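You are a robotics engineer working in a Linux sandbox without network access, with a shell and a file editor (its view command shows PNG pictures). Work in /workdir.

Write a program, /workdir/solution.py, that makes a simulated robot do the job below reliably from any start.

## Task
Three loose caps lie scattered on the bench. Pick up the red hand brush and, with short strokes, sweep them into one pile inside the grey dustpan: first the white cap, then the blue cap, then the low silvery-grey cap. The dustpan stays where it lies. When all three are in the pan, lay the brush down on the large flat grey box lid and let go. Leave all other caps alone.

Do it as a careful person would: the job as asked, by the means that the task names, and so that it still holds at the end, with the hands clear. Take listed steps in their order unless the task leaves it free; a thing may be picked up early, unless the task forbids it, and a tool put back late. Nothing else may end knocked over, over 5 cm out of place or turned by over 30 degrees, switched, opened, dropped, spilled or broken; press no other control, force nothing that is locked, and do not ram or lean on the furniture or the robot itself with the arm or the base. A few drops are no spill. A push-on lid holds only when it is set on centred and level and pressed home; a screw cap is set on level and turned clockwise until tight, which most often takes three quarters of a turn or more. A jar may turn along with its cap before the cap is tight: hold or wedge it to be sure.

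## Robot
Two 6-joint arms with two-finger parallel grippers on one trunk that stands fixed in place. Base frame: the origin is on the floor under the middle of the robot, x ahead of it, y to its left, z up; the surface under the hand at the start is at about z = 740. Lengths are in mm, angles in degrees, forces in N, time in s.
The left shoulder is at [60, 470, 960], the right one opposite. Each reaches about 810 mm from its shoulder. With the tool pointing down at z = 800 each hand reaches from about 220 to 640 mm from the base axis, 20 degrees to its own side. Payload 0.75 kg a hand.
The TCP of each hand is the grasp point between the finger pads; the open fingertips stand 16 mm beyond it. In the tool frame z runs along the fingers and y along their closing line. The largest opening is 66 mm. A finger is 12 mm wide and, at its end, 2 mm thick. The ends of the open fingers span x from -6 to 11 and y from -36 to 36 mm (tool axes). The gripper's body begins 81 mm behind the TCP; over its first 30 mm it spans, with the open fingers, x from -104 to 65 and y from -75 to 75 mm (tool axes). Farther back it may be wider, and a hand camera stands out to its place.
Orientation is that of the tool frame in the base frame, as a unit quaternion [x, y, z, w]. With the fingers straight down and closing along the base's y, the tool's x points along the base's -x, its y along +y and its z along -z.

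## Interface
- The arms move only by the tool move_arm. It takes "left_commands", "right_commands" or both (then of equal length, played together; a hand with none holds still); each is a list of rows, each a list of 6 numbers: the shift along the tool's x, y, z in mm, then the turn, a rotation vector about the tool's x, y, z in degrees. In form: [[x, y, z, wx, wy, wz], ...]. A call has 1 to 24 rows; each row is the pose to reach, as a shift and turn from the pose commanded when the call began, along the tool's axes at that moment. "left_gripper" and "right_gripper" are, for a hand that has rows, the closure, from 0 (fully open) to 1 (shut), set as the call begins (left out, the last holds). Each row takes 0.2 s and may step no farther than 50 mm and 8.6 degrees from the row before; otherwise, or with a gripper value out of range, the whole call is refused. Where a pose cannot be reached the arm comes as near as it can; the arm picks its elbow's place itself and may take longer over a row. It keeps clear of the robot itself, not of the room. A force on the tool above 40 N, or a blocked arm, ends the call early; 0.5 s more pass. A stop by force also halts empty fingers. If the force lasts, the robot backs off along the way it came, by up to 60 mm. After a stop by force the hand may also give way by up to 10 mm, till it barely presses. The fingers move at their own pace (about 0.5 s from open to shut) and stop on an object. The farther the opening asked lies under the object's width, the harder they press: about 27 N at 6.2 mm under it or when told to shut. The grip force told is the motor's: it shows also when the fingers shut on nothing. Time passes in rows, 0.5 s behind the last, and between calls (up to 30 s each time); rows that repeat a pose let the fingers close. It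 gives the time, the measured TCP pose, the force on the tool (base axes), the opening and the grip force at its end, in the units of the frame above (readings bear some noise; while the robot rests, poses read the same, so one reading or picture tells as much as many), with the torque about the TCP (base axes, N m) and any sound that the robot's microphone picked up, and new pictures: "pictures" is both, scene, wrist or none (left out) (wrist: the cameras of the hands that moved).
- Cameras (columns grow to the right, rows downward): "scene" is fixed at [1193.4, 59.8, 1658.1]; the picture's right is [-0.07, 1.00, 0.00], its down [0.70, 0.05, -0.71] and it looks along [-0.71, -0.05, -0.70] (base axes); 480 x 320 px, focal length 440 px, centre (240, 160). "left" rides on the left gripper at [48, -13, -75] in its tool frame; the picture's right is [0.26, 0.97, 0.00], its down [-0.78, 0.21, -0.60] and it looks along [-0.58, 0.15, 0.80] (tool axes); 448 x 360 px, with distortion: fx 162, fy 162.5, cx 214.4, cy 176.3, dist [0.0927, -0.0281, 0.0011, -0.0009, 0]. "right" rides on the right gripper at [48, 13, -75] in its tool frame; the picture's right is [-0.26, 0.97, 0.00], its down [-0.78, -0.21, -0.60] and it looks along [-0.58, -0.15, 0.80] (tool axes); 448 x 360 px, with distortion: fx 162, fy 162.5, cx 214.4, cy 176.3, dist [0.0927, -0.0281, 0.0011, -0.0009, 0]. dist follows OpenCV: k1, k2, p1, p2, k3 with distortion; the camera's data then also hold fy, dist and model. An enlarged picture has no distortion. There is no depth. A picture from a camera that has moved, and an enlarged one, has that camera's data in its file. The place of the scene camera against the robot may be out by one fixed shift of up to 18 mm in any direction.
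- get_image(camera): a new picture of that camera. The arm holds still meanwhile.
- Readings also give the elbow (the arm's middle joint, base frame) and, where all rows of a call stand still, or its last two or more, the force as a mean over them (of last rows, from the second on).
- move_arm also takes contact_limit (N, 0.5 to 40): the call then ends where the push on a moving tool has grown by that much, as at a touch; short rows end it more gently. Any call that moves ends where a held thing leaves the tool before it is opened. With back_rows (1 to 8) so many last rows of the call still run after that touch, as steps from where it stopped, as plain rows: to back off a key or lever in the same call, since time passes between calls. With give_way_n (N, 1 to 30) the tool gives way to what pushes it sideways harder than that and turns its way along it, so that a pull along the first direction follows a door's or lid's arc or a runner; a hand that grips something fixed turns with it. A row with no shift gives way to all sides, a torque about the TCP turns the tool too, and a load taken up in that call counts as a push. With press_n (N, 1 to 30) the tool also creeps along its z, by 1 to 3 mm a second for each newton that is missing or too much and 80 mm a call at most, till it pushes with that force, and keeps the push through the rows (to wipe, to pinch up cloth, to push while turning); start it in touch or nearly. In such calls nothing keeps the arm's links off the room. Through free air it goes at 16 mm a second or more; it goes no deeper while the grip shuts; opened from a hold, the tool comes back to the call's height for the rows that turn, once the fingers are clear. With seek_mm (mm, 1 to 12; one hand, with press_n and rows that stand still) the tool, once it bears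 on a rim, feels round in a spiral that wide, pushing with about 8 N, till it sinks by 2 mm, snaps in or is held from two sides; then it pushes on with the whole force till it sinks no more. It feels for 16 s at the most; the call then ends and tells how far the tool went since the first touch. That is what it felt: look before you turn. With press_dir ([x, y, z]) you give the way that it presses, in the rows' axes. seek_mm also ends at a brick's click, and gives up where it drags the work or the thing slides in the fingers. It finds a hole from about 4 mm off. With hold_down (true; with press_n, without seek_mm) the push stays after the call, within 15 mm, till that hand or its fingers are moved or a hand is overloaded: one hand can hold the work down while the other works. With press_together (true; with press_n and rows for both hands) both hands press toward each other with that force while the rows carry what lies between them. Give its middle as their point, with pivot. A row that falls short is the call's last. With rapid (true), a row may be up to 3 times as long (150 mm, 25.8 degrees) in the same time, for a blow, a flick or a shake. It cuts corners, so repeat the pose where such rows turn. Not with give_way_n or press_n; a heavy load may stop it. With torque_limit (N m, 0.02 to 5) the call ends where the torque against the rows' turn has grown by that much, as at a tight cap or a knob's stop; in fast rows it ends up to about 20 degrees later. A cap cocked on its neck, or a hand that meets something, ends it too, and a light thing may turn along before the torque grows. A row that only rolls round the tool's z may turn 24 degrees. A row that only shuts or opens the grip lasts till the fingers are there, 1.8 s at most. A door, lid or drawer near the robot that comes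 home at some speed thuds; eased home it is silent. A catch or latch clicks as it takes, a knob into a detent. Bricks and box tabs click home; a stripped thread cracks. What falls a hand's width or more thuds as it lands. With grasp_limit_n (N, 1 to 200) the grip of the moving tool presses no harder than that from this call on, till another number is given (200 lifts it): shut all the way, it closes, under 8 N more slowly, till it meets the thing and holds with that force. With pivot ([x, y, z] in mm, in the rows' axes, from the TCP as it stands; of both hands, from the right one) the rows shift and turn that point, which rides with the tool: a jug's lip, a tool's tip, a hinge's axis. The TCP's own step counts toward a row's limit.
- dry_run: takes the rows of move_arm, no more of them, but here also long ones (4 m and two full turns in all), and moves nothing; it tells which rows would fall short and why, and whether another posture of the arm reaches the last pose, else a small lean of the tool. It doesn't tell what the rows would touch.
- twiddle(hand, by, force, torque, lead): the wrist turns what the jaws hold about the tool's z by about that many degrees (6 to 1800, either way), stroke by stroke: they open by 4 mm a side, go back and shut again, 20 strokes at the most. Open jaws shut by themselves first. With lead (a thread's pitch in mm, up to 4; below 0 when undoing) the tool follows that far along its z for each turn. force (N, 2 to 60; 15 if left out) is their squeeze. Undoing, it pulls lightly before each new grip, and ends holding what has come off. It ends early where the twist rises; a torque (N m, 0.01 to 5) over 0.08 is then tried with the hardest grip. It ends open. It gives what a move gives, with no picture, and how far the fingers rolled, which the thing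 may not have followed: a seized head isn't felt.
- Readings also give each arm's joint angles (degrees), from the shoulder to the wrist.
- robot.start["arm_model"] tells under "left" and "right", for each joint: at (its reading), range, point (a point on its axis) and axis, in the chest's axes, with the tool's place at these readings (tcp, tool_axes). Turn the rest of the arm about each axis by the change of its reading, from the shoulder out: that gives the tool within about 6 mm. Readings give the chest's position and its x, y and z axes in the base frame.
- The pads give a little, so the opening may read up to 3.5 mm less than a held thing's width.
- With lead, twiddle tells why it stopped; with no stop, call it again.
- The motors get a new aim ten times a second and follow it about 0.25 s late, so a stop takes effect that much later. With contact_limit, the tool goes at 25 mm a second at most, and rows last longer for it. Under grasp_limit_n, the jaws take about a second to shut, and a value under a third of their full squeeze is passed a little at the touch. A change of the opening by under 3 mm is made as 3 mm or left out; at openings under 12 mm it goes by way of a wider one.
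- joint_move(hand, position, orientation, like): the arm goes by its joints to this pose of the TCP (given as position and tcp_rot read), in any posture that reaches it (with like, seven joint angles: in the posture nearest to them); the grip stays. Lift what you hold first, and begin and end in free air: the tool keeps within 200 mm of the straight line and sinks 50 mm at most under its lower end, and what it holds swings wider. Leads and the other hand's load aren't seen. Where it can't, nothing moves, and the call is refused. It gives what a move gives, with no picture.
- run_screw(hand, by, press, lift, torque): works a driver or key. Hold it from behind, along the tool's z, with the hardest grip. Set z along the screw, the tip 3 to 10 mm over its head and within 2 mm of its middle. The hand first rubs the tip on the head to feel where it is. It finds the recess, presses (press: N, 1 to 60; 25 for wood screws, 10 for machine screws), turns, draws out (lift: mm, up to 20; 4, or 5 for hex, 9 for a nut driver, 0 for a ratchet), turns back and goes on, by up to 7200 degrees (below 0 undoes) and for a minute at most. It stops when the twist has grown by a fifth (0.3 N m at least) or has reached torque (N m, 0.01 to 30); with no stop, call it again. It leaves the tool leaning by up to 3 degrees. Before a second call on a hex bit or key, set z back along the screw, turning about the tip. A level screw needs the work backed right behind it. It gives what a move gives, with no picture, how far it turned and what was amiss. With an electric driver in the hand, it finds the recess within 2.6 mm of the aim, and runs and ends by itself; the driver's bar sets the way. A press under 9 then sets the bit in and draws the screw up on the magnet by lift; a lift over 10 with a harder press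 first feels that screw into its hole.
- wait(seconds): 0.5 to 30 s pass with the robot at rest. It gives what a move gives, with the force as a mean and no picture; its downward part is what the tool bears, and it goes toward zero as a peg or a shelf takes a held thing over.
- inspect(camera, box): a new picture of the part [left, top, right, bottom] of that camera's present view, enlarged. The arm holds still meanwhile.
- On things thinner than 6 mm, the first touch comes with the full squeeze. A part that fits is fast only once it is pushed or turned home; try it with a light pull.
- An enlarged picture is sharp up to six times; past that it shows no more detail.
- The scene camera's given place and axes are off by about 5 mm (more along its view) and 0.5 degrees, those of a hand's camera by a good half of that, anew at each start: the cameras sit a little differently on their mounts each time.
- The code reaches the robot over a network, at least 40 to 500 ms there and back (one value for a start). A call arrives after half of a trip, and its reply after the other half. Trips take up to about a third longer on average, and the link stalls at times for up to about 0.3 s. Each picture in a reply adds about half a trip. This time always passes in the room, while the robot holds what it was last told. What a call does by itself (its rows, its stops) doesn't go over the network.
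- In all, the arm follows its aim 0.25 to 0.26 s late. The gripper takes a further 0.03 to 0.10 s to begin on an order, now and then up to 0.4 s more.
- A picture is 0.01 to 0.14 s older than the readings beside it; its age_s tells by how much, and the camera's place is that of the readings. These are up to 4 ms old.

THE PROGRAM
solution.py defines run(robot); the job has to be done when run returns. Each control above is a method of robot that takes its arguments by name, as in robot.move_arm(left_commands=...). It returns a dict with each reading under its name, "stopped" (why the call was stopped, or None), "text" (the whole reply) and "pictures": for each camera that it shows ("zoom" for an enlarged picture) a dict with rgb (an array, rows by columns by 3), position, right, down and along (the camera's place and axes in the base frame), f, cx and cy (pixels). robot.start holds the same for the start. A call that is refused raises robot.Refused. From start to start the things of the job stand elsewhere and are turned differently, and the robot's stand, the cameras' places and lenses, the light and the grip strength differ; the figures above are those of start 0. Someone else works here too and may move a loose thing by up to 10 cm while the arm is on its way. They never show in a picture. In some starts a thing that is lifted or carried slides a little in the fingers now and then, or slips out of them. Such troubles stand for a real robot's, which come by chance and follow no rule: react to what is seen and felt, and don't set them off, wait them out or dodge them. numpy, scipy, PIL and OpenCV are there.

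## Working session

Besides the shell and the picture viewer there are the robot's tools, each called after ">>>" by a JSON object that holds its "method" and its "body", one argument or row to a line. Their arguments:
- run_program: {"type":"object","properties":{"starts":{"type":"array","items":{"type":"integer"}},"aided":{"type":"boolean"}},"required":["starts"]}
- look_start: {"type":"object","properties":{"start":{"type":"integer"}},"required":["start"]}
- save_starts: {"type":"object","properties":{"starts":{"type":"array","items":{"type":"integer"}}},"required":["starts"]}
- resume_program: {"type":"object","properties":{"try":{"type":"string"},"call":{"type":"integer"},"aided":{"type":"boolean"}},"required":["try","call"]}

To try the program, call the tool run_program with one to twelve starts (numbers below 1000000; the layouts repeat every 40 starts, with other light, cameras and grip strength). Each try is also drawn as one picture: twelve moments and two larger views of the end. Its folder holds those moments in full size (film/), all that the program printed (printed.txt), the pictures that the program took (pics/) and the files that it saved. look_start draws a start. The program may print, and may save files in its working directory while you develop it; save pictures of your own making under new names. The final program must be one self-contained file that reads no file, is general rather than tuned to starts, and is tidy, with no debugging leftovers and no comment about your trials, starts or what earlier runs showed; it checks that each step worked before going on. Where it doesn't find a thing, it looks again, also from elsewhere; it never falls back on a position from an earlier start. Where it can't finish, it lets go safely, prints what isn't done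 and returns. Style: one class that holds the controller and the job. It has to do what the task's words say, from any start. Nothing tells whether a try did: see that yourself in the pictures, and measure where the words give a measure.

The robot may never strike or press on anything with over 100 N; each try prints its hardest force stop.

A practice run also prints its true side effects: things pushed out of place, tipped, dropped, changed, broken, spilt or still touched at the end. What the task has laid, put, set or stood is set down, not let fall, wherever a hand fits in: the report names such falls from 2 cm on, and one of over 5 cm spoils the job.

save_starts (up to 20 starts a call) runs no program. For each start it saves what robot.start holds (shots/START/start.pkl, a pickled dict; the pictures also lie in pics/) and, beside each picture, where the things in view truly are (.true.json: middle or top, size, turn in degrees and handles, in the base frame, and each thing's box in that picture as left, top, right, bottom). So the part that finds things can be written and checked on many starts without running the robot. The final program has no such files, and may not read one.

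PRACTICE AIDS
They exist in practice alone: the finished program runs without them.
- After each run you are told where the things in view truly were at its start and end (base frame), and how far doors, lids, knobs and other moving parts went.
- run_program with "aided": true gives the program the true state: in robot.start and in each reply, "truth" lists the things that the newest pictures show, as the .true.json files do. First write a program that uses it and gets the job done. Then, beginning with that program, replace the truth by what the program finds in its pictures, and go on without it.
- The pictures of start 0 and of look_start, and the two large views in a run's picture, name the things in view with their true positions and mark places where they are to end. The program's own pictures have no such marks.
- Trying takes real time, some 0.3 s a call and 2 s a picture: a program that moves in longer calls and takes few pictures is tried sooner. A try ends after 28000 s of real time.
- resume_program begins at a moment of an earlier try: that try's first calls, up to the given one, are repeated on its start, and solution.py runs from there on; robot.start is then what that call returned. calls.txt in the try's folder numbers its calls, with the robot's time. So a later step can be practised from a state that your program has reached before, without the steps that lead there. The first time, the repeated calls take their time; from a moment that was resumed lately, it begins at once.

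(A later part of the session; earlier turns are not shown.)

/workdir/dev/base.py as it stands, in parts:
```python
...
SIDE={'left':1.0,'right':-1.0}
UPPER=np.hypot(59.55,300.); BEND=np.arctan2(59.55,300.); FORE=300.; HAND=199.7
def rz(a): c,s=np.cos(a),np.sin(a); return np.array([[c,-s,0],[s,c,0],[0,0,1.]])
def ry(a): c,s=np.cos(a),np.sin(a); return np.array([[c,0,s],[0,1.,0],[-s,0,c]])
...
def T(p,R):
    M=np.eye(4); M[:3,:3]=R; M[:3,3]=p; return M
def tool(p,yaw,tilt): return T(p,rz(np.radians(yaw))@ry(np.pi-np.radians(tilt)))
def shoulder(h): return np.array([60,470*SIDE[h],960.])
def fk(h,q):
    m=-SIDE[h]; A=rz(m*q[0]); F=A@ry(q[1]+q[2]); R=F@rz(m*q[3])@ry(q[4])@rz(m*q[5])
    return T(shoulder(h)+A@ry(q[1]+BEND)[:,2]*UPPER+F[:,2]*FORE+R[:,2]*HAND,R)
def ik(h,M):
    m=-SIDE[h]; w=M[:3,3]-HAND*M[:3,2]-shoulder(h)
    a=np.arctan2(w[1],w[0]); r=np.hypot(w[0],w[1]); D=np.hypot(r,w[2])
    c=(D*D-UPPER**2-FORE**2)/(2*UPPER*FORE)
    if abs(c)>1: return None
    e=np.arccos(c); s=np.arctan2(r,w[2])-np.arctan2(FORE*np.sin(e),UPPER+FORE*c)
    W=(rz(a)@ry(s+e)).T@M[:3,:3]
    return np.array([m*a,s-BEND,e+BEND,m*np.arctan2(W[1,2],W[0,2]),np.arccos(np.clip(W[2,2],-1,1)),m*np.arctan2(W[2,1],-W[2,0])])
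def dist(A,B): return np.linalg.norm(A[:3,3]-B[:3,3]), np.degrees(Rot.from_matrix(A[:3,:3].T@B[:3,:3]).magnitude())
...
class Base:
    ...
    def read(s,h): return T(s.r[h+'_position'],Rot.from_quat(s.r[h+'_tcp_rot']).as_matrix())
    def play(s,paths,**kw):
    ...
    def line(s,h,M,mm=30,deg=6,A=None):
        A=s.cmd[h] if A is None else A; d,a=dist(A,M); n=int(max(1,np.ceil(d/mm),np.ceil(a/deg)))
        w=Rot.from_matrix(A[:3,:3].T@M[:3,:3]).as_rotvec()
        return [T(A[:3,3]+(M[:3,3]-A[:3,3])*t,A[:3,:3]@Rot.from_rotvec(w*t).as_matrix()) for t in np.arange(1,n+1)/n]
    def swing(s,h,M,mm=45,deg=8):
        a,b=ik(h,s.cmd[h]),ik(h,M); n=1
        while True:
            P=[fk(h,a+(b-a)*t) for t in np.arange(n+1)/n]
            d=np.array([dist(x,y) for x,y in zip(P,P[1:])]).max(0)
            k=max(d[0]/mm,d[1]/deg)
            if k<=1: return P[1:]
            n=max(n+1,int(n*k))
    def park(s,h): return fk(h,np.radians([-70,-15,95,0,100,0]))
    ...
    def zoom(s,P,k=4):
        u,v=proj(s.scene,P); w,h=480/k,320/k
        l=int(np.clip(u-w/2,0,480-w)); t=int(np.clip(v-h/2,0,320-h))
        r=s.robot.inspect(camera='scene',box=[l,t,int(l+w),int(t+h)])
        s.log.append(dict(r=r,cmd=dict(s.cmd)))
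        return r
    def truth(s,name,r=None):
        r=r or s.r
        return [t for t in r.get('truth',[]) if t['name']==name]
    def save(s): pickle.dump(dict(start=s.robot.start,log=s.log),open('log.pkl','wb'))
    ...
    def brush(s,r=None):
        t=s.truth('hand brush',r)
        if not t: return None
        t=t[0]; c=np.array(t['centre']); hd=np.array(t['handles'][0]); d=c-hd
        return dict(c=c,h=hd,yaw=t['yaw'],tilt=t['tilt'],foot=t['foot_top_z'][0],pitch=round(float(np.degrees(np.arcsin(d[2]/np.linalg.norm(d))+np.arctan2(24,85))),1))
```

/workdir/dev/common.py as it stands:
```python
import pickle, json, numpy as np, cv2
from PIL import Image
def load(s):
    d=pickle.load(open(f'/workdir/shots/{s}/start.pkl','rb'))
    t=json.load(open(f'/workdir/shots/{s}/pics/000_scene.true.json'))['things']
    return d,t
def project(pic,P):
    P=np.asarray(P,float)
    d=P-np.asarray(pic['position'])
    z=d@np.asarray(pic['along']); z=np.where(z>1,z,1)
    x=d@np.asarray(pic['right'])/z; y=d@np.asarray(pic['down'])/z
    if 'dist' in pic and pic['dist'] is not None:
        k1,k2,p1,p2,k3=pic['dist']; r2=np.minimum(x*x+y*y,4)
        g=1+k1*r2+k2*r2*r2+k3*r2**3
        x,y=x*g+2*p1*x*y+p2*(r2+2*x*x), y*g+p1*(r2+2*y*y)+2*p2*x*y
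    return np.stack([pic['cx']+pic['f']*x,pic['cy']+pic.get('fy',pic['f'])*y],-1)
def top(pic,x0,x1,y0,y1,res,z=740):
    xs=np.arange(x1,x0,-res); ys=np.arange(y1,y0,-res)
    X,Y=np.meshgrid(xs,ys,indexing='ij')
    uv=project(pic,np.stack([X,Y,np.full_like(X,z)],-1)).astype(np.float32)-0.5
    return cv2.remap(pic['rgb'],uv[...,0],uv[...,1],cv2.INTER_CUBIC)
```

>>> {"method": "run_program", "body": {
  "starts": [2,3]
}}

```text
start 2: the program ran to its end; ended at 258 s after 224 calls; force stops 0; side effects: none; picture: runs/007_start2/film.png
truly, at the start (base frame, mm): hand brush middle [279.0, -293.0, 779.0], turned 63.0 degrees; ribbed cap middle [568.0, -47.0, 753.0], turned 175.0 degrees; dustpan middle [627.0, 219.0, 772.0], turned 151.0 degrees; ribbed cap middle [390.0, -55.0, 753.0], turned -3.0 degrees; short-shot cap middle [231.0, 39.0, 748.0], turned -165.0 degrees; packing box lid middle [555.0, -273.0, 749.0], turned -88.0 degrees
truly, at the end (base frame, mm): hand brush middle [279.0, -293.0, 779.0], turned 63.0 degrees; ribbed cap middle [568.0, -47.0, 753.0], turned 175.0 degrees; dustpan middle [627.0, 219.0, 772.0], turned 151.0 degrees; ribbed cap middle [390.0, -55.0, 753.0], turned -3.0 degrees; short-shot cap middle [231.0, 39.0, 748.0], turned -165.0 degrees; packing box lid middle [555.0, -273.0, 749.0], turned -88.0 degrees; marker pen middle [490.0, -700.0, 749.0], turned -70.0 degrees
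truly, parts that move: right bench drawer slides from 0 (shut) to 360 (open) mm: 0 at the start, 0 to 0 on the way, 0 at the end; mould cleaner spray button slides from 0 (shut) to 3 (open) mm: -0 at the start, -0 to -0 on the way, -0 at the end

start 3: the program ran to its end; ended at 274 s after 224 calls; force stops 0; side effects: none; picture: runs/007_start3/film.png
truly, at the start (base frame, mm): hand brush middle [240.0, -185.0, 779.0], turned -80.0 degrees; ribbed cap middle [566.0, -104.0, 753.0], turned 4.0 degrees; dustpan middle [425.0, 294.0, 772.0], turned -91.0 degrees; ribbed cap middle [337.0, -46.0, 753.0], turned 156.0 degrees; short-shot cap middle [269.0, 49.0, 748.0], turned -76.0 degrees; packing box lid middle [540.0, -340.0, 749.0], turned -90.0 degrees
truly, at the end (base frame, mm): hand brush middle [240.0, -185.0, 779.0], turned -80.0 degrees; ribbed cap middle [566.0, -104.0, 753.0], turned 4.0 degrees; dustpan middle [425.0, 294.0, 772.0], turned -91.0 degrees; ribbed cap middle [337.0, -46.0, 753.0], turned 156.0 degrees; short-shot cap middle [269.0, 49.0, 748.0], turned -76.0 degrees; packing box lid middle [540.0, -340.0, 749.0], turned -90.0 degrees; marker pen middle [440.0, -700.0, 749.0], turned -70.0 degrees; sponge middle [540.0, -690.0, 756.0]; brass mould brush middle [648.0, -684.0, 749.0], turned -95.0 degrees; mould release spray button middle [785.0, -615.0, 929.0], slid to -0.0 (shut 0.0, open 3.0); ink pad middle [745.0, -505.0, 748.0], turned -90.0 degrees; rust guard spray button middle [780.0, -715.0, 929.0], slid to -0.0 (shut 0.0, open 3.0); mould release spray can middle [785.0, -615.0, 829.0], turned -175.0 degrees
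truly, parts that move: mould cleaner spray button slides from 0 (shut) to 3 (open) mm: -0 at the start, -0 to -0 on the way, -0 at the end; mould release spray button slides from 0 (shut) to 3 (open) mm: -0 at the start, -0 to -0 on the way, -0 at the end; rust guard spray button slides from 0 (shut) to 3 (open) mm: -0 at the start, -0 to -0 on the way, -0 at the end
```

```bash
cd /workdir/dev; cat > hyst.py <<'E'
from base import *
import matplotlib; matplotlib.use('Agg'); import matplotlib.pyplot as plt
fig,ax=plt.subplots(4,6,figsize=(18,10))
for a,s in enumerate((2,3)):
    out=pickle.load(open(f'/workdir/runs/007_start{s}/hyst.pkl','rb'))
    for b,h in enumerate(SIDE):
        qc=np.degrees([ik(h,c[h]) for k,c,r in out]); qm=np.array([np.delete(r[h+'_joint angles'],2) for k,c,r in out])
        e=qm-qc
        for j in range(6):
            d=np.r_[0,np.diff(qc[:,j])]; k=np.array([o[0] for o in out])
            ax[a*2+b,j].scatter(np.clip(d,-5,5),e[:,j],c=k,s=8,cmap='brg'); ax[a*2+b,j].grid()
plt.tight_layout(); plt.savefig('/workdir/pics/h.png',dpi=80)
E
python3 hyst.py
```

```text
Traceback (most recent call last):
  File "/workdir/dev/hyst.py", line 2, in <module>
    import matplotlib; matplotlib.use('Agg'); import matplotlib.pyplot as plt
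    ^^^^^^^^^^^^^^^^^
ModuleNotFoundError: No module named 'matplotlib'
```

```bash
cd /workdir/dev; cat > hyst.py <<'E'
from base import *
W,H=300,220; im=np.full((4*H,6*W,3),255,np.uint8)
import cv2
for a,s in enumerate((2,3)):
    out=pickle.load(open(f'/workdir/runs/007_start{s}/hyst.pkl','rb'))
    for b,h in enumerate(SIDE):
        qc=np.degrees([ik(h,c[h]) for k,c,r in out]); qm=np.array([np.delete(r[h+'_joint angles'],2) for k,c,r in out])
        e=qm-qc
        for j in range(6):
            d=np.r_[0,np.diff(qc[:,j])]; k=np.array([o[0] for o in out])
            ox,oy=j*W+W//2,(a*2+b)*H+H//2
            for g in(-2,-1,0,1,2): cv2.line(im,(ox-140,oy-g*50),(ox+140,oy-g*50),(200,200,200) if g else (0,0,0))
            cv2.line(im,(ox,oy-100),(ox,oy+100),(0,0,0))
            for x,y,kk in zip(np.clip(d,-5,5),e[:,j],k): cv2.circle(im,(int(ox+x*27),int(oy-y*50)),2,[(255,0,0),(0,0,255),(0,180,0)][kk],-1)
cv2.imwrite('/workdir/pics/h.png',im)
E
python3 hyst.py
```

```text
(no output)
```

View /workdir/pics/h.png

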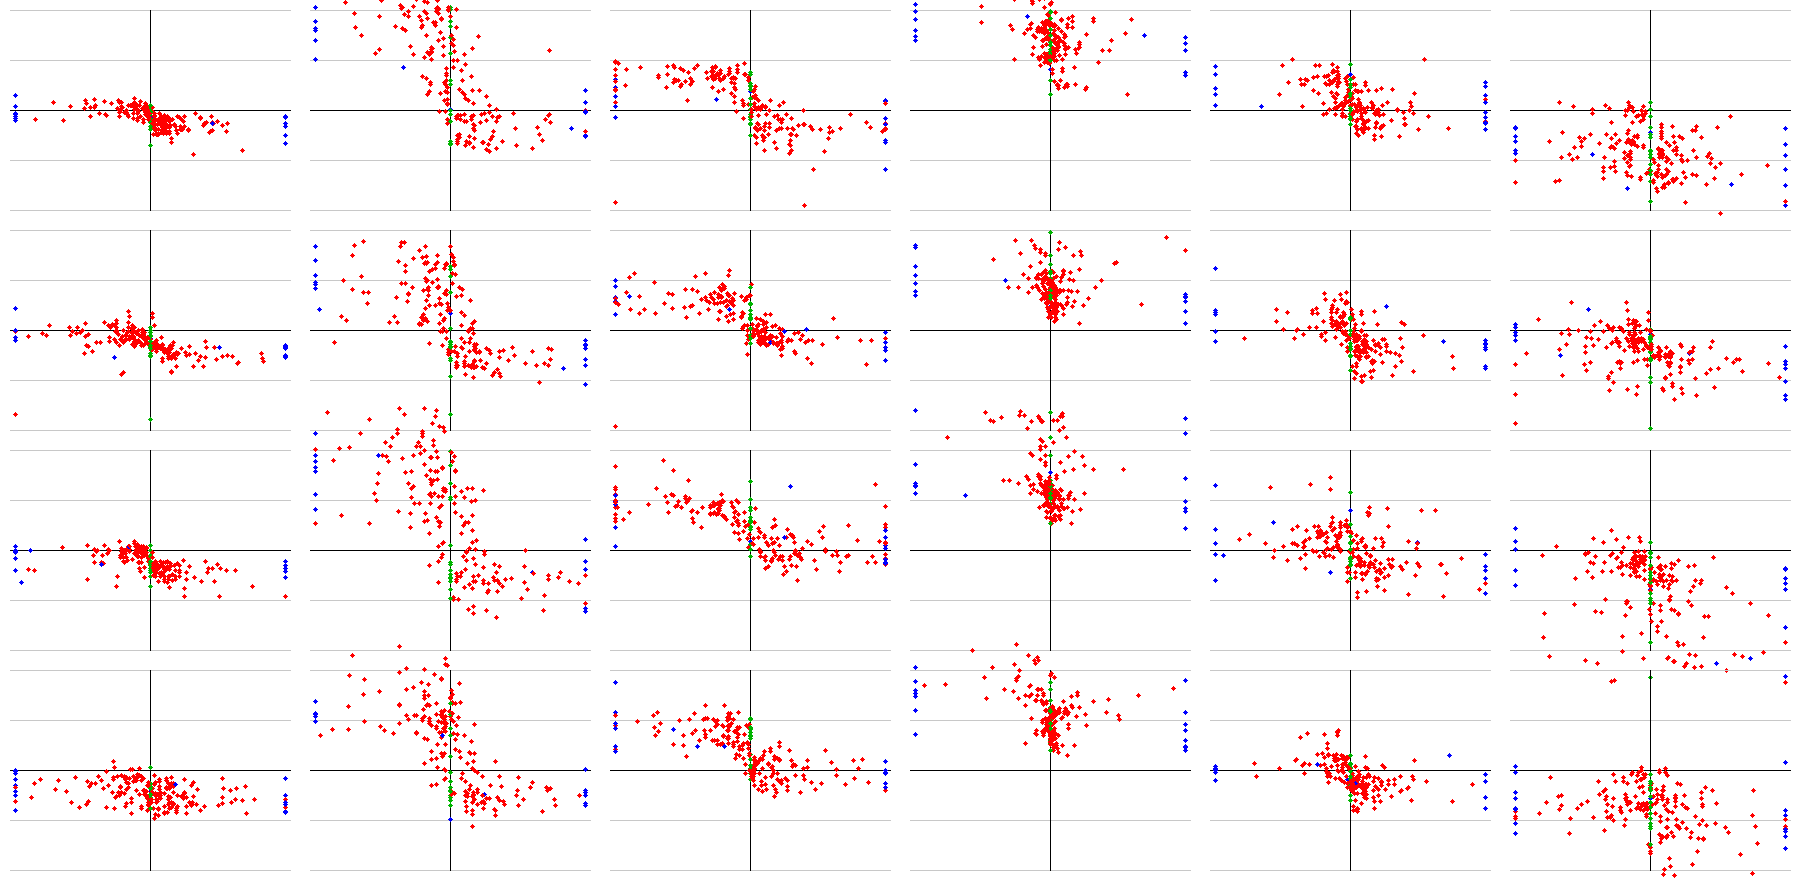

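```bash
cd /workdir/dev; cat > hyst2.py <<'E'
from base import *
from common import load
from scipy.optimize import least_squares
np.set_printoptions(precision=2,suppress=True,linewidth=200)
def grav(h,q):
    m=-SIDE[h]; A=rz(m*q[0]); F=A@ry(q[1]+q[2]); G=F@rz(m*q[3]); R=G@ry(q[4])@rz(m*q[5])
    e=A@ry(q[1]+BEND)[:,2]*UPPER; w=e+F[:,2]*FORE
    ms=[(0.8,e*0.6),(0.8,e+F[:,2]*150),(0.9,w+R@[-15,0,85])]
    piv=[np.zeros(3),np.zeros(3),e,e,w,w]; ax=[np.array([0,0,m]),A[:,1],A[:,1],m*F[:,2],G[:,1],m*R[:,2]]; st=[0,0,1,2,2,2]
    return np.array([sum(ax[j]@np.cross(p-piv[j],[0,0,-9.81e-3*k]) for k,p in ms[st[j]:]) for j in range(6)])
if __name__=='__main__':
  for s in (2,3):
    out=pickle.load(open(f'/workdir/runs/007_start{s}/hyst.pkl','rb')); d,_=load(s)
    for h in SIDE:
        M0=T(d[h+'_position'],Rot.from_quat(d[h+'_tcp_rot']).as_matrix())
        qm=np.array([np.delete(r[h+'_joint angles'],2) for k,c,r in out]); G=np.array([grav(h,q) for q in np.radians(qm)])
        def f(x):
            D=T(M0[:3,3]+x[:3],Rot.from_rotvec(np.radians(x[3:6])).as_matrix()@M0[:3,:3])@np.linalg.inv(M0)
            qc=np.degrees([ik(h,D@c[h]) for k,c,r in out])
            b=x[6:12]+x[12:18]*np.abs(G); mid=qc+x[18:24]*G
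            pred=np.clip(qm[:-1],mid[1:]-b[1:],mid[1:]+b[1:])
            return np.r_[(pred-qm[1:]).ravel(),x[12:24]*0.1]
        r=least_squares(f,np.r_[np.zeros(6),np.ones(6)*0.2,np.zeros(12)],loss='soft_l1',f_scale=0.2)
        print(s,h,'cmd0',r.x[:6],'nominal rot',np.degrees(Rot.from_matrix(ry(np.pi)@M0[:3,:3].T).as_rotvec()))
        print('   b0',r.x[6:12],'b1',r.x[12:18],'g',r.x[18:24],'rms',r.fun[:-12].reshape(-1,6).std(0),'G',np.abs(G).mean(0))
E
python3 hyst2.py
```

```text
2 left cmd0 [-0.75 -0.32 11.56 -1.07 -0.88 -0.14] nominal rot [-0.69 -0.46 -0.  ]
   b0 [ 0.17  0.67 -0.09  0.15  0.19  0.22] b1 [ 0.    0.06  0.16  0.35  0.1  -0.22] g [ 0.    0.2   0.09  0.84  0.29 -0.62] rms [0.1  0.15 0.26 0.15 0.17 0.24] G [0.   7.48 3.78 0.25 0.23 0.  ]
2 right cmd0 [-0.27 -0.56  6.01  0.86 -0.49  0.05] nominal rot [ 0.57 -0.34  0.  ]
   b0 [0.2  0.48 0.66 0.22 0.24 0.24] b1 [-0.    0.08 -0.06  0.03  0.18  0.18] g [0.   0.13 0.1  0.42 0.38 0.08] rms [0.13 0.11 0.16 0.14 0.15 0.21] G [0.   5.15 3.97 0.32 0.21 0.  ]
3 left cmd0 [-0.05 -0.15 10.9  -1.16 -0.65  0.07] nominal rot [-0.57 -0.46  0.23]
   b0 [0.2  0.71 0.9  0.25 0.22 0.25] b1 [-0.    0.07 -0.12 -0.14  0.05  0.76] g [0.   0.17 0.08 0.75 0.41 1.03] rms [0.1  0.13 0.21 0.15 0.17 0.24] G [0.   7.33 3.75 0.27 0.21 0.  ]
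3 right cmd0 [ 0.69 -0.4   6.22  0.95 -0.66 -0.08] nominal rot [ 0.34 -0.46 -0.23]
   b0 [0.14 0.51 0.78 0.16 0.22 0.27] b1 [ 0.    0.1  -0.09  0.12  0.07 -0.08] g [ 0.    0.16  0.1   0.55  0.62 -0.32] rms [0.14 0.11 0.19 0.15 0.15 0.22] G [0.   4.26 3.93 0.32 0.25 0.  ]
```

```bash
cd /workdir; cat > dev/ctl.py <<'E'
from base import *
from hyst2 import grav
B0=np.radians([0.17,0.58,0.5,0.2,0.22,0.24]); B1=np.radians([0,0.075,0,0.05,0.1,0]); SAG=np.radians([0,0.165,0.09,0.6,0.4,0])
class Ctl(Base):
    def __init__(s,robot):
        super().__init__(robot)
        s.bias={h:np.zeros(6) for h in SIDE}; s.want={h:s.read(h) for h in SIDE}; s.inn=[]
        for h in SIDE:
            q=s.q(h); s.cmd[h]=fk(h,q-SAG*grav(h,q))
    def q(s,h): return ik(h,s.read(h))
    def go(s,paths,**kw):
        rows={}; fin={}
        for h,P in paths.items():
            q=s.q(h); G=grav(h,q); st=np.clip((ik(h,s.cmd[h])+SAG*G+s.bias[h]-q)/(B0+B1*abs(G)),-1,1)
            C=s.cmd[h]; out=[]
            for i,M in enumerate(P):
                n=ik(h,M); G=grav(h,n); st=np.clip(st+(n-q)/np.radians(0.08),-1,1)
                if i==0:
                    G0=grav(h,q); N=fk(h,q-SAG*G0-s.bias[h]+st*(B0+B1*abs(G0))*0.9); out+=s.line(h,N,49,8.5,C); C=N
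                N=fk(h,n-SAG*G-s.bias[h]+st*(B0+B1*abs(G))); out+=s.line(h,N,49,8.5,C); C=N; q=n
            rows[h]=out; fin[h]=(q,st); s.want[h]=P[-1]
        s.play(rows,**kw)
        if not s.r['stopped']:
            for h,(q,st) in fin.items():
                e=s.q(h)-q; s.inn.append((h,np.degrees(e),s.read(h)[:3,3]-s.want[h][:3,3]))
                s.bias[h]+=0.5*np.clip(e,-0.01,0.01)*(abs(st)>0.99)
        return s.r
    def to(s,h,M,mm=25,deg=5,**kw): return s.go({h:s.line(h,M,mm,deg,s.read(h))},**kw)
    def arc(s,h,M,mm=42,deg=7.5):
        c=s.cmd[h]; s.cmd[h]=s.read(h); P=s.swing(h,M,mm,deg); s.cmd[h]=c; return P
    def fly(s,h,M,**kw): return s.go({h:s.arc(h,M)},**kw)
    def grip(s,h,v,**kw): return s.play({h:[s.cmd[h]]*3},**{h+'_gripper':v},**kw)
    def miss(s,h):
        M=s.read(h); C=s.want[h]
        return np.round(M[:3,3]-C[:3,3],1),np.round(np.degrees(Rot.from_matrix(M[:3,:3]@C[:3,:3].T).as_rotvec()),1)
def up(M,z): return T(M[:3,3]+[0,0,z],M[:3,:3])
def uv(a): return np.array([np.cos(np.radians(a)),np.sin(np.radians(a)),0])
E
cat > solution.py <<'E'
import sys; sys.path.insert(0,'/workdir/dev')
from ctl import *
np.set_printoptions(precision=1,suppress=True,linewidth=200)
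def run(robot):
    b=Ctl(robot); h='right'; B=b.brush()
    def rep(n):
        r=b.zoom(b.read(h)[:3,3],2); B=b.brush(r); M=b.read(h); I=np.linalg.inv(M)
        if B: print(n,M[:3,3],'miss',*b.miss(h),'w',b.r[h+'_gripper_width'],'yaw',B['yaw'],round(np.degrees(np.arctan2(-M[1,0],-M[0,0]))),'tilt',B['tilt'],B['pitch'],'h',(I@np.r_[B['h'],1])[:3],'c',(I@np.r_[B['c'],1])[:3])
    b.go({'left':b.arc('left',b.park('left'))})
    for tilt,off in((30,70),(30,45),(30,25)):
        B=b.brush(b.zoom(B['c'],2)); yaw=B['yaw']
        G=tool(B['h']+uv(yaw)*off,yaw,tilt)
        b.fly(h,up(G,100),pictures='wrist'); b.to(h,G,pictures='wrist'); rep('down')
        b.grip(h,1.0,pictures='wrist'); rep('shut')
        b.to(h,up(G,80),pictures='wrist'); rep('lift')
        if off==70:
          for (x,y,z,a) in((420,-200,900,45),(520,20,880,45),(480,-40,880,100),(400,-300,900,-30),(330,-100,880,130),(450,-100,900,-10),(700,-330,900,20),(330,-400,900,10)):
            b.fly(h,tool([x,y,z],a,tilt),pictures='wrist'); rep('at')
        b.fly(h,up(G,80)); rep('back')
        b.to(h,G); b.grip(h,0.); b.to(h,up(G,100))
    b.save()
E
```

```text
(no output)
```

>>> {"method": "run_program", "body": {
  "starts": [4,10],
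  "aided": true
}}

```text
start 4: the program ran to its end; ended at 91 s after 60 calls; force stops 0; side effects: box lid was pushed out of place; picture: runs/008_start4/film.png
truly, at the start (base frame, mm): hand brush middle [379.0, -182.0, 779.0], turned 100.0 degrees; ribbed cap middle [526.0, -41.0, 753.0], turned 153.0 degrees; dustpan middle [572.0, 293.0, 772.0], turned 62.0 degrees; ribbed cap middle [400.0, 10.0, 753.0], turned -90.0 degrees; short-shot cap middle [264.0, 94.0, 748.0], turned 130.0 degrees; packing box lid middle [567.0, -292.0, 749.0], turned 87.0 degrees
truly, at the end (base frame, mm): hand brush middle [365.0, -180.0, 779.0], turned 108.0 degrees; ribbed cap middle [573.0, -103.0, 753.0], turned -149.0 degrees; dustpan middle [572.0, 293.0, 772.0], turned 62.0 degrees; ribbed cap middle [445.0, 18.0, 753.0], turned -47.0 degrees; short-shot cap middle [264.0, 94.0, 748.0], turned 130.0 degrees; packing box lid middle [584.0, -400.0, 749.0], turned 95.0 degrees; spare wear plate middle [780.0, -320.0, 751.0], turned -90.0 degrees
truly, parts that move: left bench drawer slides from 0 (shut) to 360 (open) mm: 0 at the start, 0 to 0 on the way, 0 at the end; mould cleaner spray button slides from 0 (shut) to 3 (open) mm: -0 at the start, -0 to -0 on the way, -0 at the end; mould release spray button slides from 0 (shut) to 3 (open) mm: -0 at the start, -0 to -0 on the way, -0 at the end; rust guard spray button slides from 0 (shut) to 3 (open) mm: -0 at the start, -0 to -0 on the way, -0 at the end
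-0.   0.9 -6.2] [-0.3  0.2 -0. ] w 35.8 yaw 102.0 100 tilt 12 -12.3 h [ 47.7   0.1 -47. ] c [ 0.3  2.3 28.4]
at [ 418.3 -201.5  898.1] miss [-1.7 -1.5 -1.9] [-0.2  0.3  0. ] w 35.8 yaw 47.0 45 tilt 13 -12.8 h [ 47.9  -1.5 -45.6] c [ 1.7 -0.9 29. ]
at [517.4  18.8 879. ] miss [-2.6 -1.2 -1. ] [-0.5  0.2  0.1] w 35.9 yaw 46.0 45 tilt 15 -14.7 h [ 48.5  -3.1 -42.4] c [ 4.2 -3.  34.4]
at [480.9 -40.4 877.1] miss [ 0.9 -0.4 -2.9] [-0.  -0.1 -0.4] w 35.7 yaw 102.0 100 tilt 15 -15.0 h [ 49.2  -1.3 -44.4] c [ 6.1  2.1 32.4]
at [ 402.3 -298.6  900.5] miss [2.3 1.4 0.5] [ 0.1 -0.1 -0.6] w 35.7 yaw -30.0 -31 tilt 11 -11.1 h [ 44.8  -1.1 -42.6] c [-3.5 -1.  31.5]
at [330.  -99.4 880.2] miss [0.  0.6 0.2] [-0.  -0.2  0. ] w 35.7 yaw 132.0 130 tilt 4 -4.7 h [ 58.7   0.8 -37. ] c [ 2.3  3.1 31.2]
at [ 451.5 -100.5  899.2] miss [ 1.5 -0.5 -0.8] [0.  0.1 0.2] w 35.7 yaw -10.0 -10 tilt 4 -2.8 h [ 54.1  -2.5 -34.3] c [-4.2 -3.2 31.5]
at [ 700.1 -333.5  899.3] miss [ 0.1 -3.5 -0.7] [-0.3  0.2 -0.3] w 35.7 yaw 21.0 20 tilt 10 -9.7 h [ 51.9   0.3 -39.7] c [ 1.6  0.6 32.9]
at [ 330.9 -397.8  900. ] miss [0.9 2.2 0. ] [-0.1 -0.1  0.1] w 35.7 yaw 11.0 10 tilt 9 -9.0 h [ 53.4  -2.6 -40.2] c [ 2.6 -2.6 32. ]
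back [ 380.4 -197.7  885.8] miss [-1.4 -1.6  2.8] [ 0.2 -0.4  0. ] w 35.7 yaw 102.0 100 tilt 13 -13.4 h [ 49.2  -1.5 -43.8] c [ 4.3  2.5 31.9]
down [ 384.4 -216.6  804.2] miss [-1.2  0.4  1.2] [-0.3  0.2 -0.1] w 65.7 yaw 102.0 102 tilt 0 -0.0 h [ 40.2  -1.2 -21.6] c [-21.6  -0.9  41.4]
shut [ 384.  -215.8  803. ] miss [-1.6  1.2  0. ] [-0.   0.3 -0.1] w 21.6 yaw 104.0 102 tilt 0 -0.0 h [ 40.9  -0.2 -23.7] c [-20.5   4.2  39.6]
lift [ 384.9 -217.1  880.5] miss [-0.7 -0.1 -2.5] [-0.2  0.3  0.2] w 21.6 yaw 105.0 102 tilt 1 -0.0 h [ 41.8   0.  -23.5] c [-19.7   4.1  39.6]
back [ 386.  -217.3  882.1] miss [ 0.4 -0.3 -0.9] [-0.1  0.2  0.2] w 21.6 yaw 105.0 102 tilt 1 -0.7 h [ 41.4   0.1 -23.7] c [-19.4   3.2  40.1]
down [ 387.2 -243.1  802.1] miss [ 0.7 -2.2 -0.9] [ 0.3 -0.1 -0.2] w 66.0 yaw 105.0 105 tilt 0 -0.0 h [ 19.1  -0.  -12.2] c [-42.1   0.4  51.3]
shut [ 387.5 -244.2  800.8] miss [ 1.  -3.3 -2.2] [ 0.1 -0.2 -0.3] w 21.7 yaw 105.0 105 tilt 1 -0.0 h [ 17.9   2.1 -12.9] c [-43.6   2.8  50.4]
lift [ 386.6 -240.9  879.3] miss [ 0.1 -0.  -3.7] [-0.4 -0.2  0.2] w 21.8 yaw 108.0 105 tilt 25 -25.4 h [  7.7   0.6 -17.8] c [-21.4   4.6  65.4]
back [ 387.2 -240.1  881.7] miss [ 0.7  0.8 -1.3] [-0.1  0.   0.2] w 21.7 yaw 108.0 105 tilt 26 -26.0 h [  7.5   1.2 -17.3] c [-20.4   4.   66.7]

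start 10: the program ran to its end; ended at 88 s after 60 calls; force stops 0; side effects: none; picture: runs/008_start10/film.png
truly, at the start (base frame, mm): hand brush middle [436.0, -242.0, 779.0], turned 73.0 degrees; ribbed cap middle [593.0, 33.0, 753.0], turned -36.0 degrees; dustpan middle [640.0, 319.0, 772.0], turned 59.0 degrees; ribbed cap middle [450.0, 10.0, 753.0], turned -90.0 degrees; short-shot cap middle [345.0, 107.0, 748.0], turned 154.0 degrees; packing box lid middle [640.0, -290.0, 749.0], turned -90.0 degrees; left bench drawer middle [383.0, 150.0, 616.0], slid to 0.0 (shut 0.0, open 360.0)
truly, at the end (base frame, mm): hand brush middle [402.0, -231.0, 779.0], turned 83.0 degrees; ribbed cap middle [593.0, 33.0, 753.0], turned -36.0 degrees; dustpan middle [640.0, 319.0, 772.0], turned 59.0 degrees; ribbed cap middle [450.0, 10.0, 753.0], turned -90.0 degrees; short-shot cap middle [345.0, 107.0, 748.0], turned 154.0 degrees; packing box lid middle [642.0, -330.0, 749.0], turned -85.0 degrees; right bench drawer middle [383.0, -400.0, 616.0], slid to 0.0 (shut 0.0, open 360.0); marker pen middle [540.0, -650.0, 749.0], turned -70.0 degrees; sponge middle [640.0, -640.0, 756.0]
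truly, parts that move: left bench drawer slides from 0 (shut) to 360 (open) mm: 0 at the start, 0 to 0 on the way, 0 at the end; right bench drawer slides from 0 (shut) to 360 (open) mm: 0 at the start, 0 to 0 on the way, 0 at the end; mould cleaner spray button slides from 0 (shut) to 3 (open) mm: -0 at the start, -0 to -0 on the way, -0 at the end; mould release spray button slides from 0 (shut) to 3 (open) mm: -0 at the start, -0 to -0 on the way, -0 at the end; rust guard spray button slides from 0 (shut) to 3 (open) mm: -0 at the start, -0 to -0 on the way, -0 at the end
4] miss [-0.3  1.1 -2.6] [-0.1  0.1  0. ] w 36.1 yaw 73.0 73 tilt 14 -11.8 h [ 48.4   8.5 -46.9] c [ 0.9  5.2 27.7]
at [ 419.5 -198.8  897.3] miss [-0.5  1.2 -2.7] [-0.1  0.3  0.4] w 36.1 yaw 43.0 45 tilt 16 -11.9 h [ 49.7   7.1 -46.4] c [ 2.5 -0.6 27.7]
at [520.1  19.4 878.6] miss [ 0.1 -0.6 -1.4] [ 0.1  0.4 -0. ] w 36.1 yaw 41.0 45 tilt 16 -11.2 h [ 49.8   6.2 -46.1] c [ 2.1 -5.3 27.1]
at [480.7 -42.  876.4] miss [ 0.7 -2.  -3.6] [-0.6 -0.1 -0.4] w 36.1 yaw 98.0 100 tilt 15 -13.3 h [ 52.1   8.3 -47.3] c [ 6.1  2.3 28. ]
at [ 399.6 -297.9  901.2] miss [-0.4  2.1  1.2] [ 0.2 -0.1  0.1] w 36.1 yaw -33.0 -30 tilt 12 -4.9 h [ 42.    9.7 -45.9] c [-13.3   0.   21.7]
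at [331.1 -99.8 880.9] miss [1.1 0.2 0.9] [-0.  -0.3  0.1] w 36.1 yaw 130.0 130 tilt 13 -12.2 h [ 53.1   7.5 -50.1] c [ 5.4  5.3 25.6]
at [449.4 -99.6 901.2] miss [-0.6  0.4  1.2] [0.1 0.1 0. ] w 35.9 yaw -12.0 -10 tilt 11 -6.2 h [ 43.7   5.1 -46.8] c [-10.5  -1.9  22.4]
at [ 700.7 -330.3  899.6] miss [ 0.7 -0.3 -0.4] [-0.1 -0.  -0.6] w 35.9 yaw 17.0 19 tilt 15 -11.8 h [ 48.6   8.6 -47. ] c [ 1.2  2.2 27.7]
at [ 330.2 -401.6  901.5] miss [ 0.2 -1.6  1.5] [-0.2  0.2  0. ] w 35.9 yaw 9.0 10 tilt 15 -11.2 h [ 49.8   2.2 -47.5] c [ 1.6 -2.4 26.1]
back [ 430.1 -258.2  882.6] miss [-1.4 -2.1 -0.4] [-0.4 -0.3 -0.1] w 35.9 yaw 74.0 73 tilt 13 -12.4 h [ 48.    5.1 -47.5] c [ 0.7  5.4 27.9]
down [ 414.2 -277.4  803.1] miss [-1.2  0.3  0.1] [0.2 0.2 0.2] w 65.5 yaw 74.0 74 tilt 0 -0.1 h [ 39.   -1.1 -22.5] c [-22.   -2.3  40.7]
shut [ 413.6 -279.   800.7] miss [-1.8 -1.3 -2.3] [-0.2  0.5 -0. ] w 21.6 yaw 76.0 74 tilt 0 0.1 h [ 36.8   6.9 -23.5] c [-25.5  10.3  39.6]
lift [ 416.6 -278.7  881.7] miss [ 1.2 -1.  -1.3] [-0.3  0.3  0.2] w 21.4 yaw 78.0 74 tilt 12 -12.7 h [ 32.1   3.2 -30.1] c [-14.2   9.2  44.6]
back [ 413.8 -278.7  881.2] miss [-1.6 -1.  -1.8] [-0.5  0.2  0.1] w 21.4 yaw 78.0 74 tilt 13 -12.6 h [ 32.4   3.2 -29.6] c [-14.3   8.6  45.1]
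down [ 403.1 -296.   802. ] miss [-1.1 -1.5 -1. ] [-0.1  0.2 -0.1] w 66.0 yaw 78.0 78 tilt 0 -0.0 h [ 19.8  -0.8 -12.5] c [-41.8  -0.1  50.5]
shut [ 403.  -296.5  800.6] miss [-1.2 -2.  -2.4] [-0.1  0.4 -0.3] w 21.4 yaw 81.0 78 tilt 0 0.0 h [ 19.1   6.2 -13.7] c [-42.5  11.2  49.4]
lift [ 404.7 -294.2  882.1] miss [ 0.5  0.3 -0.9] [-0.2 -0.2  0.3] w 21.4 yaw 83.0 78 tilt 27 -26.8 h [  9.2   4.1 -20.2] c [-17.4  10.6  64.2]
back [ 405.1 -294.7  883. ] miss [ 0.9 -0.2  0. ] [ 0.2  0.4 -0.3] w 21.4 yaw 83.0 77 tilt 27 -27.2 h [  8.8   4.5 -20.1] c [-16.5  10.9  64. ]
```

```bash
cd /workdir; for s in 4 10; do cat runs/008_start$s/printed.txt | sed -e "s/array//g; s/  */ /g"; done
```

```text
down [ 381.2 -197.3 802.4] miss [-0.6 -1.2 -0.6] [0. 0.2 0.1] w 66.0 yaw 100.0 100 tilt 0 -0.1 h [ 59.3 -0.8 -35. ] c [-1.7 -0.6 28. ]
shut [ 382.1 -198. 800.4] miss [ 0.3 -1.9 -2.6] [-0.1 0.2 -0.3] w 36.3 yaw 99.0 100 tilt 0 0.0 h [ 57.9 3.7 -36.4] c [-3.7 2.2 26.9]
lift [ 381.8 -195.2 876.8] miss [-0. 0.9 -6.2] [-0.3 0.2 -0. ] w 35.8 yaw 102.0 100 tilt 12 -12.3 h [ 47.7 0.1 -47. ] c [ 0.3 2.3 28.4]
at [ 418.3 -201.5 898.1] miss [-1.7 -1.5 -1.9] [-0.2 0.3 0. ] w 35.8 yaw 47.0 45 tilt 13 -12.8 h [ 47.9 -1.5 -45.6] c [ 1.7 -0.9 29. ]
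at [517.4 18.8 879. ] miss [-2.6 -1.2 -1. ] [-0.5 0.2 0.1] w 35.9 yaw 46.0 45 tilt 15 -14.7 h [ 48.5 -3.1 -42.4] c [ 4.2 -3. 34.4]
at [480.9 -40.4 877.1] miss [ 0.9 -0.4 -2.9] [-0. -0.1 -0.4] w 35.7 yaw 102.0 100 tilt 15 -15.0 h [ 49.2 -1.3 -44.4] c [ 6.1 2.1 32.4]
at [ 402.3 -298.6 900.5] miss [2.3 1.4 0.5] [ 0.1 -0.1 -0.6] w 35.7 yaw -30.0 -31 tilt 11 -11.1 h [ 44.8 -1.1 -42.6] c [-3.5 -1. 31.5]
at [330. -99.4 880.2] miss [0. 0.6 0.2] [-0. -0.2 0. ] w 35.7 yaw 132.0 130 tilt 4 -4.7 h [ 58.7 0.8 -37. ] c [ 2.3 3.1 31.2]
at [ 451.5 -100.5 899.2] miss [ 1.5 -0.5 -0.8] [0. 0.1 0.2] w 35.7 yaw -10.0 -10 tilt 4 -2.8 h [ 54.1 -2.5 -34.3] c [-4.2 -3.2 31.5]
at [ 700.1 -333.5 899.3] miss [ 0.1 -3.5 -0.7] [-0.3 0.2 -0.3] w 35.7 yaw 21.0 20 tilt 10 -9.7 h [ 51.9 0.3 -39.7] c [ 1.6 0.6 32.9]
at [ 330.9 -397.8 900. ] miss [0.9 2.2 0. ] [-0.1 -0.1 0.1] w 35.7 yaw 11.0 10 tilt 9 -9.0 h [ 53.4 -2.6 -40.2] c [ 2.6 -2.6 32. ]
back [ 380.4 -197.7 885.8] miss [-1.4 -1.6 2.8] [ 0.2 -0.4 0. ] w 35.7 yaw 102.0 100 tilt 13 -13.4 h [ 49.2 -1.5 -43.8] c [ 4.3 2.5 31.9]
down [ 384.4 -216.6 804.2] miss [-1.2 0.4 1.2] [-0.3 0.2 -0.1] w 65.7 yaw 102.0 102 tilt 0 -0.0 h [ 40.2 -1.2 -21.6] c [-21.6 -0.9 41.4]
shut [ 384. -215.8 803. ] miss [-1.6 1.2 0. ] [-0. 0.3 -0.1] w 21.6 yaw 104.0 102 tilt 0 -0.0 h [ 40.9 -0.2 -23.7] c [-20.5 4.2 39.6]
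lift [ 384.9 -217.1 880.5] miss [-0.7 -0.1 -2.5] [-0.2 0.3 0.2] w 21.6 yaw 105.0 102 tilt 1 -0.0 h [ 41.8 0. -23.5] c [-19.7 4.1 39.6]
back [ 386. -217.3 882.1] miss [ 0.4 -0.3 -0.9] [-0.1 0.2 0.2] w 21.6 yaw 105.0 102 tilt 1 -0.7 h [ 41.4 0.1 -23.7] c [-19.4 3.2 40.1]
down [ 387.2 -243.1 802.1] miss [ 0.7 -2.2 -0.9] [ 0.3 -0.1 -0.2] w 66.0 yaw 105.0 105 tilt 0 -0.0 h [ 19.1 -0. -12.2] c [-42.1 0.4 51.3]
shut [ 387.5 -244.2 800.8] miss [ 1. -3.3 -2.2] [ 0.1 -0.2 -0.3] w 21.7 yaw 105.0 105 tilt 1 -0.0 h [ 17.9 2.1 -12.9] c [-43.6 2.8 50.4]
lift [ 386.6 -240.9 879.3] miss [ 0.1 -0. -3.7] [-0.4 -0.2 0.2] w 21.8 yaw 108.0 105 tilt 25 -25.4 h [ 7.7 0.6 -17.8] c [-21.4 4.6 65.4]
back [ 387.2 -240.1 881.7] miss [ 0.7 0.8 -1.3] [-0.1 0. 0.2] w 21.7 yaw 108.0 105 tilt 26 -26.0 h [ 7.5 1.2 -17.3] c [-20.4 4. 66.7]
down [ 430.4 -259. 800.5] miss [-1.1 -2.9 -2.5] [ 0. 0.5 -0.2] w 66.0 yaw 73.0 73 tilt 0 -0.0 h [ 56.7 -0.4 -35.5] c [-4.8 -0.5 27.6]
shut [ 429.9 -259.5 799.5] miss [-1.6 -3.4 -3.5] [-0.1 0.4 -0.3] w 36.8 yaw 70.0 72 tilt 4 -0.1 h [ 55.8 12.8 -35.9] c [-5.5 7.5 26.8]
lift [ 431.2 -255. 880.4] miss [-0.3 1.1 -2.6] [-0.1 0.1 0. ] w 36.1 yaw 73.0 73 tilt 14 -11.8 h [ 48.4 8.5 -46.9] c [ 0.9 5.2 27.7]
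at [ 419.5 -198.8 897.3] miss [-0.5 1.2 -2.7] [-0.1 0.3 0.4] w 36.1 yaw 43.0 45 tilt 16 -11.9 h [ 49.7 7.1 -46.4] c [ 2.5 -0.6 27.7]
at [520.1 19.4 878.6] miss [ 0.1 -0.6 -1.4] [ 0.1 0.4 -0. ] w 36.1 yaw 41.0 45 tilt 16 -11.2 h [ 49.8 6.2 -46.1] c [ 2.1 -5.3 27.1]
at [480.7 -42. 876.4] miss [ 0.7 -2. -3.6] [-0.6 -0.1 -0.4] w 36.1 yaw 98.0 100 tilt 15 -13.3 h [ 52.1 8.3 -47.3] c [ 6.1 2.3 28. ]
at [ 399.6 -297.9 901.2] miss [-0.4 2.1 1.2] [ 0.2 -0.1 0.1] w 36.1 yaw -33.0 -30 tilt 12 -4.9 h [ 42. 9.7 -45.9] c [-13.3 0. 21.7]
at [331.1 -99.8 880.9] miss [1.1 0.2 0.9] [-0. -0.3 0.1] w 36.1 yaw 130.0 130 tilt 13 -12.2 h [ 53.1 7.5 -50.1] c [ 5.4 5.3 25.6]
at [449.4 -99.6 901.2] miss [-0.6 0.4 1.2] [0.1 0.1 0. ] w 35.9 yaw -12.0 -10 tilt 11 -6.2 h [ 43.7 5.1 -46.8] c [-10.5 -1.9 22.4]
at [ 700.7 -330.3 899.6] miss [ 0.7 -0.3 -0.4] [-0.1 -0. -0.6] w 35.9 yaw 17.0 19 tilt 15 -11.8 h [ 48.6 8.6 -47. ] c [ 1.2 2.2 27.7]
at [ 330.2 -401.6 901.5] miss [ 0.2 -1.6 1.5] [-0.2 0.2 0. ] w 35.9 yaw 9.0 10 tilt 15 -11.2 h [ 49.8 2.2 -47.5] c [ 1.6 -2.4 26.1]
back [ 430.1 -258.2 882.6] miss [-1.4 -2.1 -0.4] [-0.4 -0.3 -0.1] w 35.9 yaw 74.0 73 tilt 13 -12.4 h [ 48. 5.1 -47.5] c [ 0.7 5.4 27.9]
down [ 414.2 -277.4 803.1] miss [-1.2 0.3 0.1] [0.2 0.2 0.2] w 65.5 yaw 74.0 74 tilt 0 -0.1 h [ 39. -1.1 -22.5] c [-22. -2.3 40.7]
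shut [ 413.6 -279. 800.7] miss [-1.8 -1.3 -2.3] [-0.2 0.5 -0. ] w 21.6 yaw 76.0 74 tilt 0 0.1 h [ 36.8 6.9 -23.5] c [-25.5 10.3 39.6]
lift [ 416.6 -278.7 881.7] miss [ 1.2 -1. -1.3] [-0.3 0.3 0.2] w 21.4 yaw 78.0 74 tilt 12 -12.7 h [ 32.1 3.2 -30.1] c [-14.2 9.2 44.6]
back [ 413.8 -278.7 881.2] miss [-1.6 -1. -1.8] [-0.5 0.2 0.1] w 21.4 yaw 78.0 74 tilt 13 -12.6 h [ 32.4 3.2 -29.6] c [-14.3 8.6 45.1]
down [ 403.1 -296. 802. ] miss [-1.1 -1.5 -1. ] [-0.1 0.2 -0.1] w 66.0 yaw 78.0 78 tilt 0 -0.0 h [ 19.8 -0.8 -12.5] c [-41.8 -0.1 50.5]
shut [ 403. -296.5 800.6] miss [-1.2 -2. -2.4] [-0.1 0.4 -0.3] w 21.4 yaw 81.0 78 tilt 0 0.0 h [ 19.1 6.2 -13.7] c [-42.5 11.2 49.4]
lift [ 404.7 -294.2 882.1] miss [ 0.5 0.3 -0.9] [-0.2 -0.2 0.3] w 21.4 yaw 83.0 78 tilt 27 -26.8 h [ 9.2 4.1 -20.2] c [-17.4 10.6 64.2]
back [ 405.1 -294.7 883. ] miss [ 0.9 -0.2 0. ] [ 0.2 0.4 -0.3] w 21.4 yaw 83.0 77 tilt 27 -27.2 h [ 8.8 4.5 -20.1] c [-16.5 10.9 64. ]
```

```bash
cd /workdir; python3 - <<'E'
s=open('dev/ctl.py').read()
a=s.index("    def arc("); b=s.index("    def fly(")
s=s[:a]+'''    def arc(s,h,M,mm=42,deg=7.5):
        def split(X):
            w=X[:3,3]-HAND*X[:3,2]-shoulder(h); th=np.arctan2(w[1],w[0]); psi=np.arctan2(-X[0,1],X[1,1])
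            return np.array([np.hypot(w[0],w[1]),th,w[2],(psi-th+np.pi)%(2*np.pi)-np.pi]),rz(-psi)@X[:3,:3]
        (a,Ra),(b,Rb)=split(s.read(h)),split(M); w=Rot.from_matrix(Ra.T@Rb).as_rotvec(); n=1
        def at(t):
            r,th,z,psi=a+(b-a)*t; R=rz(th+psi)@Ra@Rot.from_rotvec(w*t).as_matrix()
            return T(shoulder(h)+[r*np.cos(th),r*np.sin(th),z]+HAND*R[:,2],R)
        while True:
            P=[at(t) for t in np.arange(n+1)/n]
            d=np.array([dist(x,y) for x,y in zip(P,P[1:])]).max(0); k=max(d[0]/mm,d[1]/deg)
            if k<=1: return P[1:]
            n=max(n+1,int(n*k))
'''+s[b:]
open('dev/ctl.py','w').write(s)
E
cat > solution.py <<'E'
import sys; sys.path.insert(0,'/workdir/dev')
from ctl import *
np.set_printoptions(precision=0,suppress=True,linewidth=200)
def run(robot):
    b=Ctl(robot); h='left'; B=b.brush()
    def tr(): return b.zoom([450,100,740],1.01)
    def rep(n):
        r=tr(); B=b.brush(r); M=b.read(h); I=np.linalg.inv(M); p=b.truth('dustpan',r)[0]; c=b.truth('short-shot cap',r)
        print(n,'miss',b.miss(h)[0],'tilt',B['tilt'],B['pitch'],'foot',B['foot'],'c',(I@np.r_[B['c'],1])[:3],'pan',p['centre'],p['yaw'],'cap',c and (c[0]['centre'],c[0]['tilt']))
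        return r
    b.go({'right':b.arc('right',b.park('right'))})
    for tilt,off in((30,45),(30,5),(30,25)):
        B=b.brush(tr()); yaw=B['yaw']
        G=tool(B['c']+uv(yaw)*off+[0,0,24],yaw,tilt)
        b.fly(h,up(G,100),pictures='wrist'); b.to(h,G,pictures='wrist')
        b.grip(h,1.0,pictures='wrist'); rep('shut')
        b.to(h,up(G,80),pictures='wrist'); rep('lift%d'%off)
        if off==25: b.zoom(up(G,150)[:3,3],4); break
        b.to(h,G); b.grip(h,0.); b.to(h,up(G,100))
    def stroke(d,head,L,z,name='short-shot cap',c=None,steps=3):
        if c is None: c=np.array(b.truth(name,tr())[0]['centre'])
        p=c-uv(d)*65-uv(head)*30; p[2]=803+z
        G=tool(p,head,30)
        b.fly(h,up(G,70)); b.to(h,G,15,pictures='wrist'); rep('down')
        for i in range(steps):
            G=T(G[:3,3]+uv(d)*L/steps,G[:3,:3]); b.to(h,G,12,pictures='wrist'); rep(' push')
        b.to(h,T(G[:3,3]-uv(d)*15+[0,0,70],G[:3,:3]))
    stroke(76,-14,270,6)
    stroke(6,-84,180,7,steps=6)
    for z in(2,-3):
        stroke(6,-84,120,z,c=np.array([350,400,748.]))
    b.save()
E
```

```text
(no output)
```

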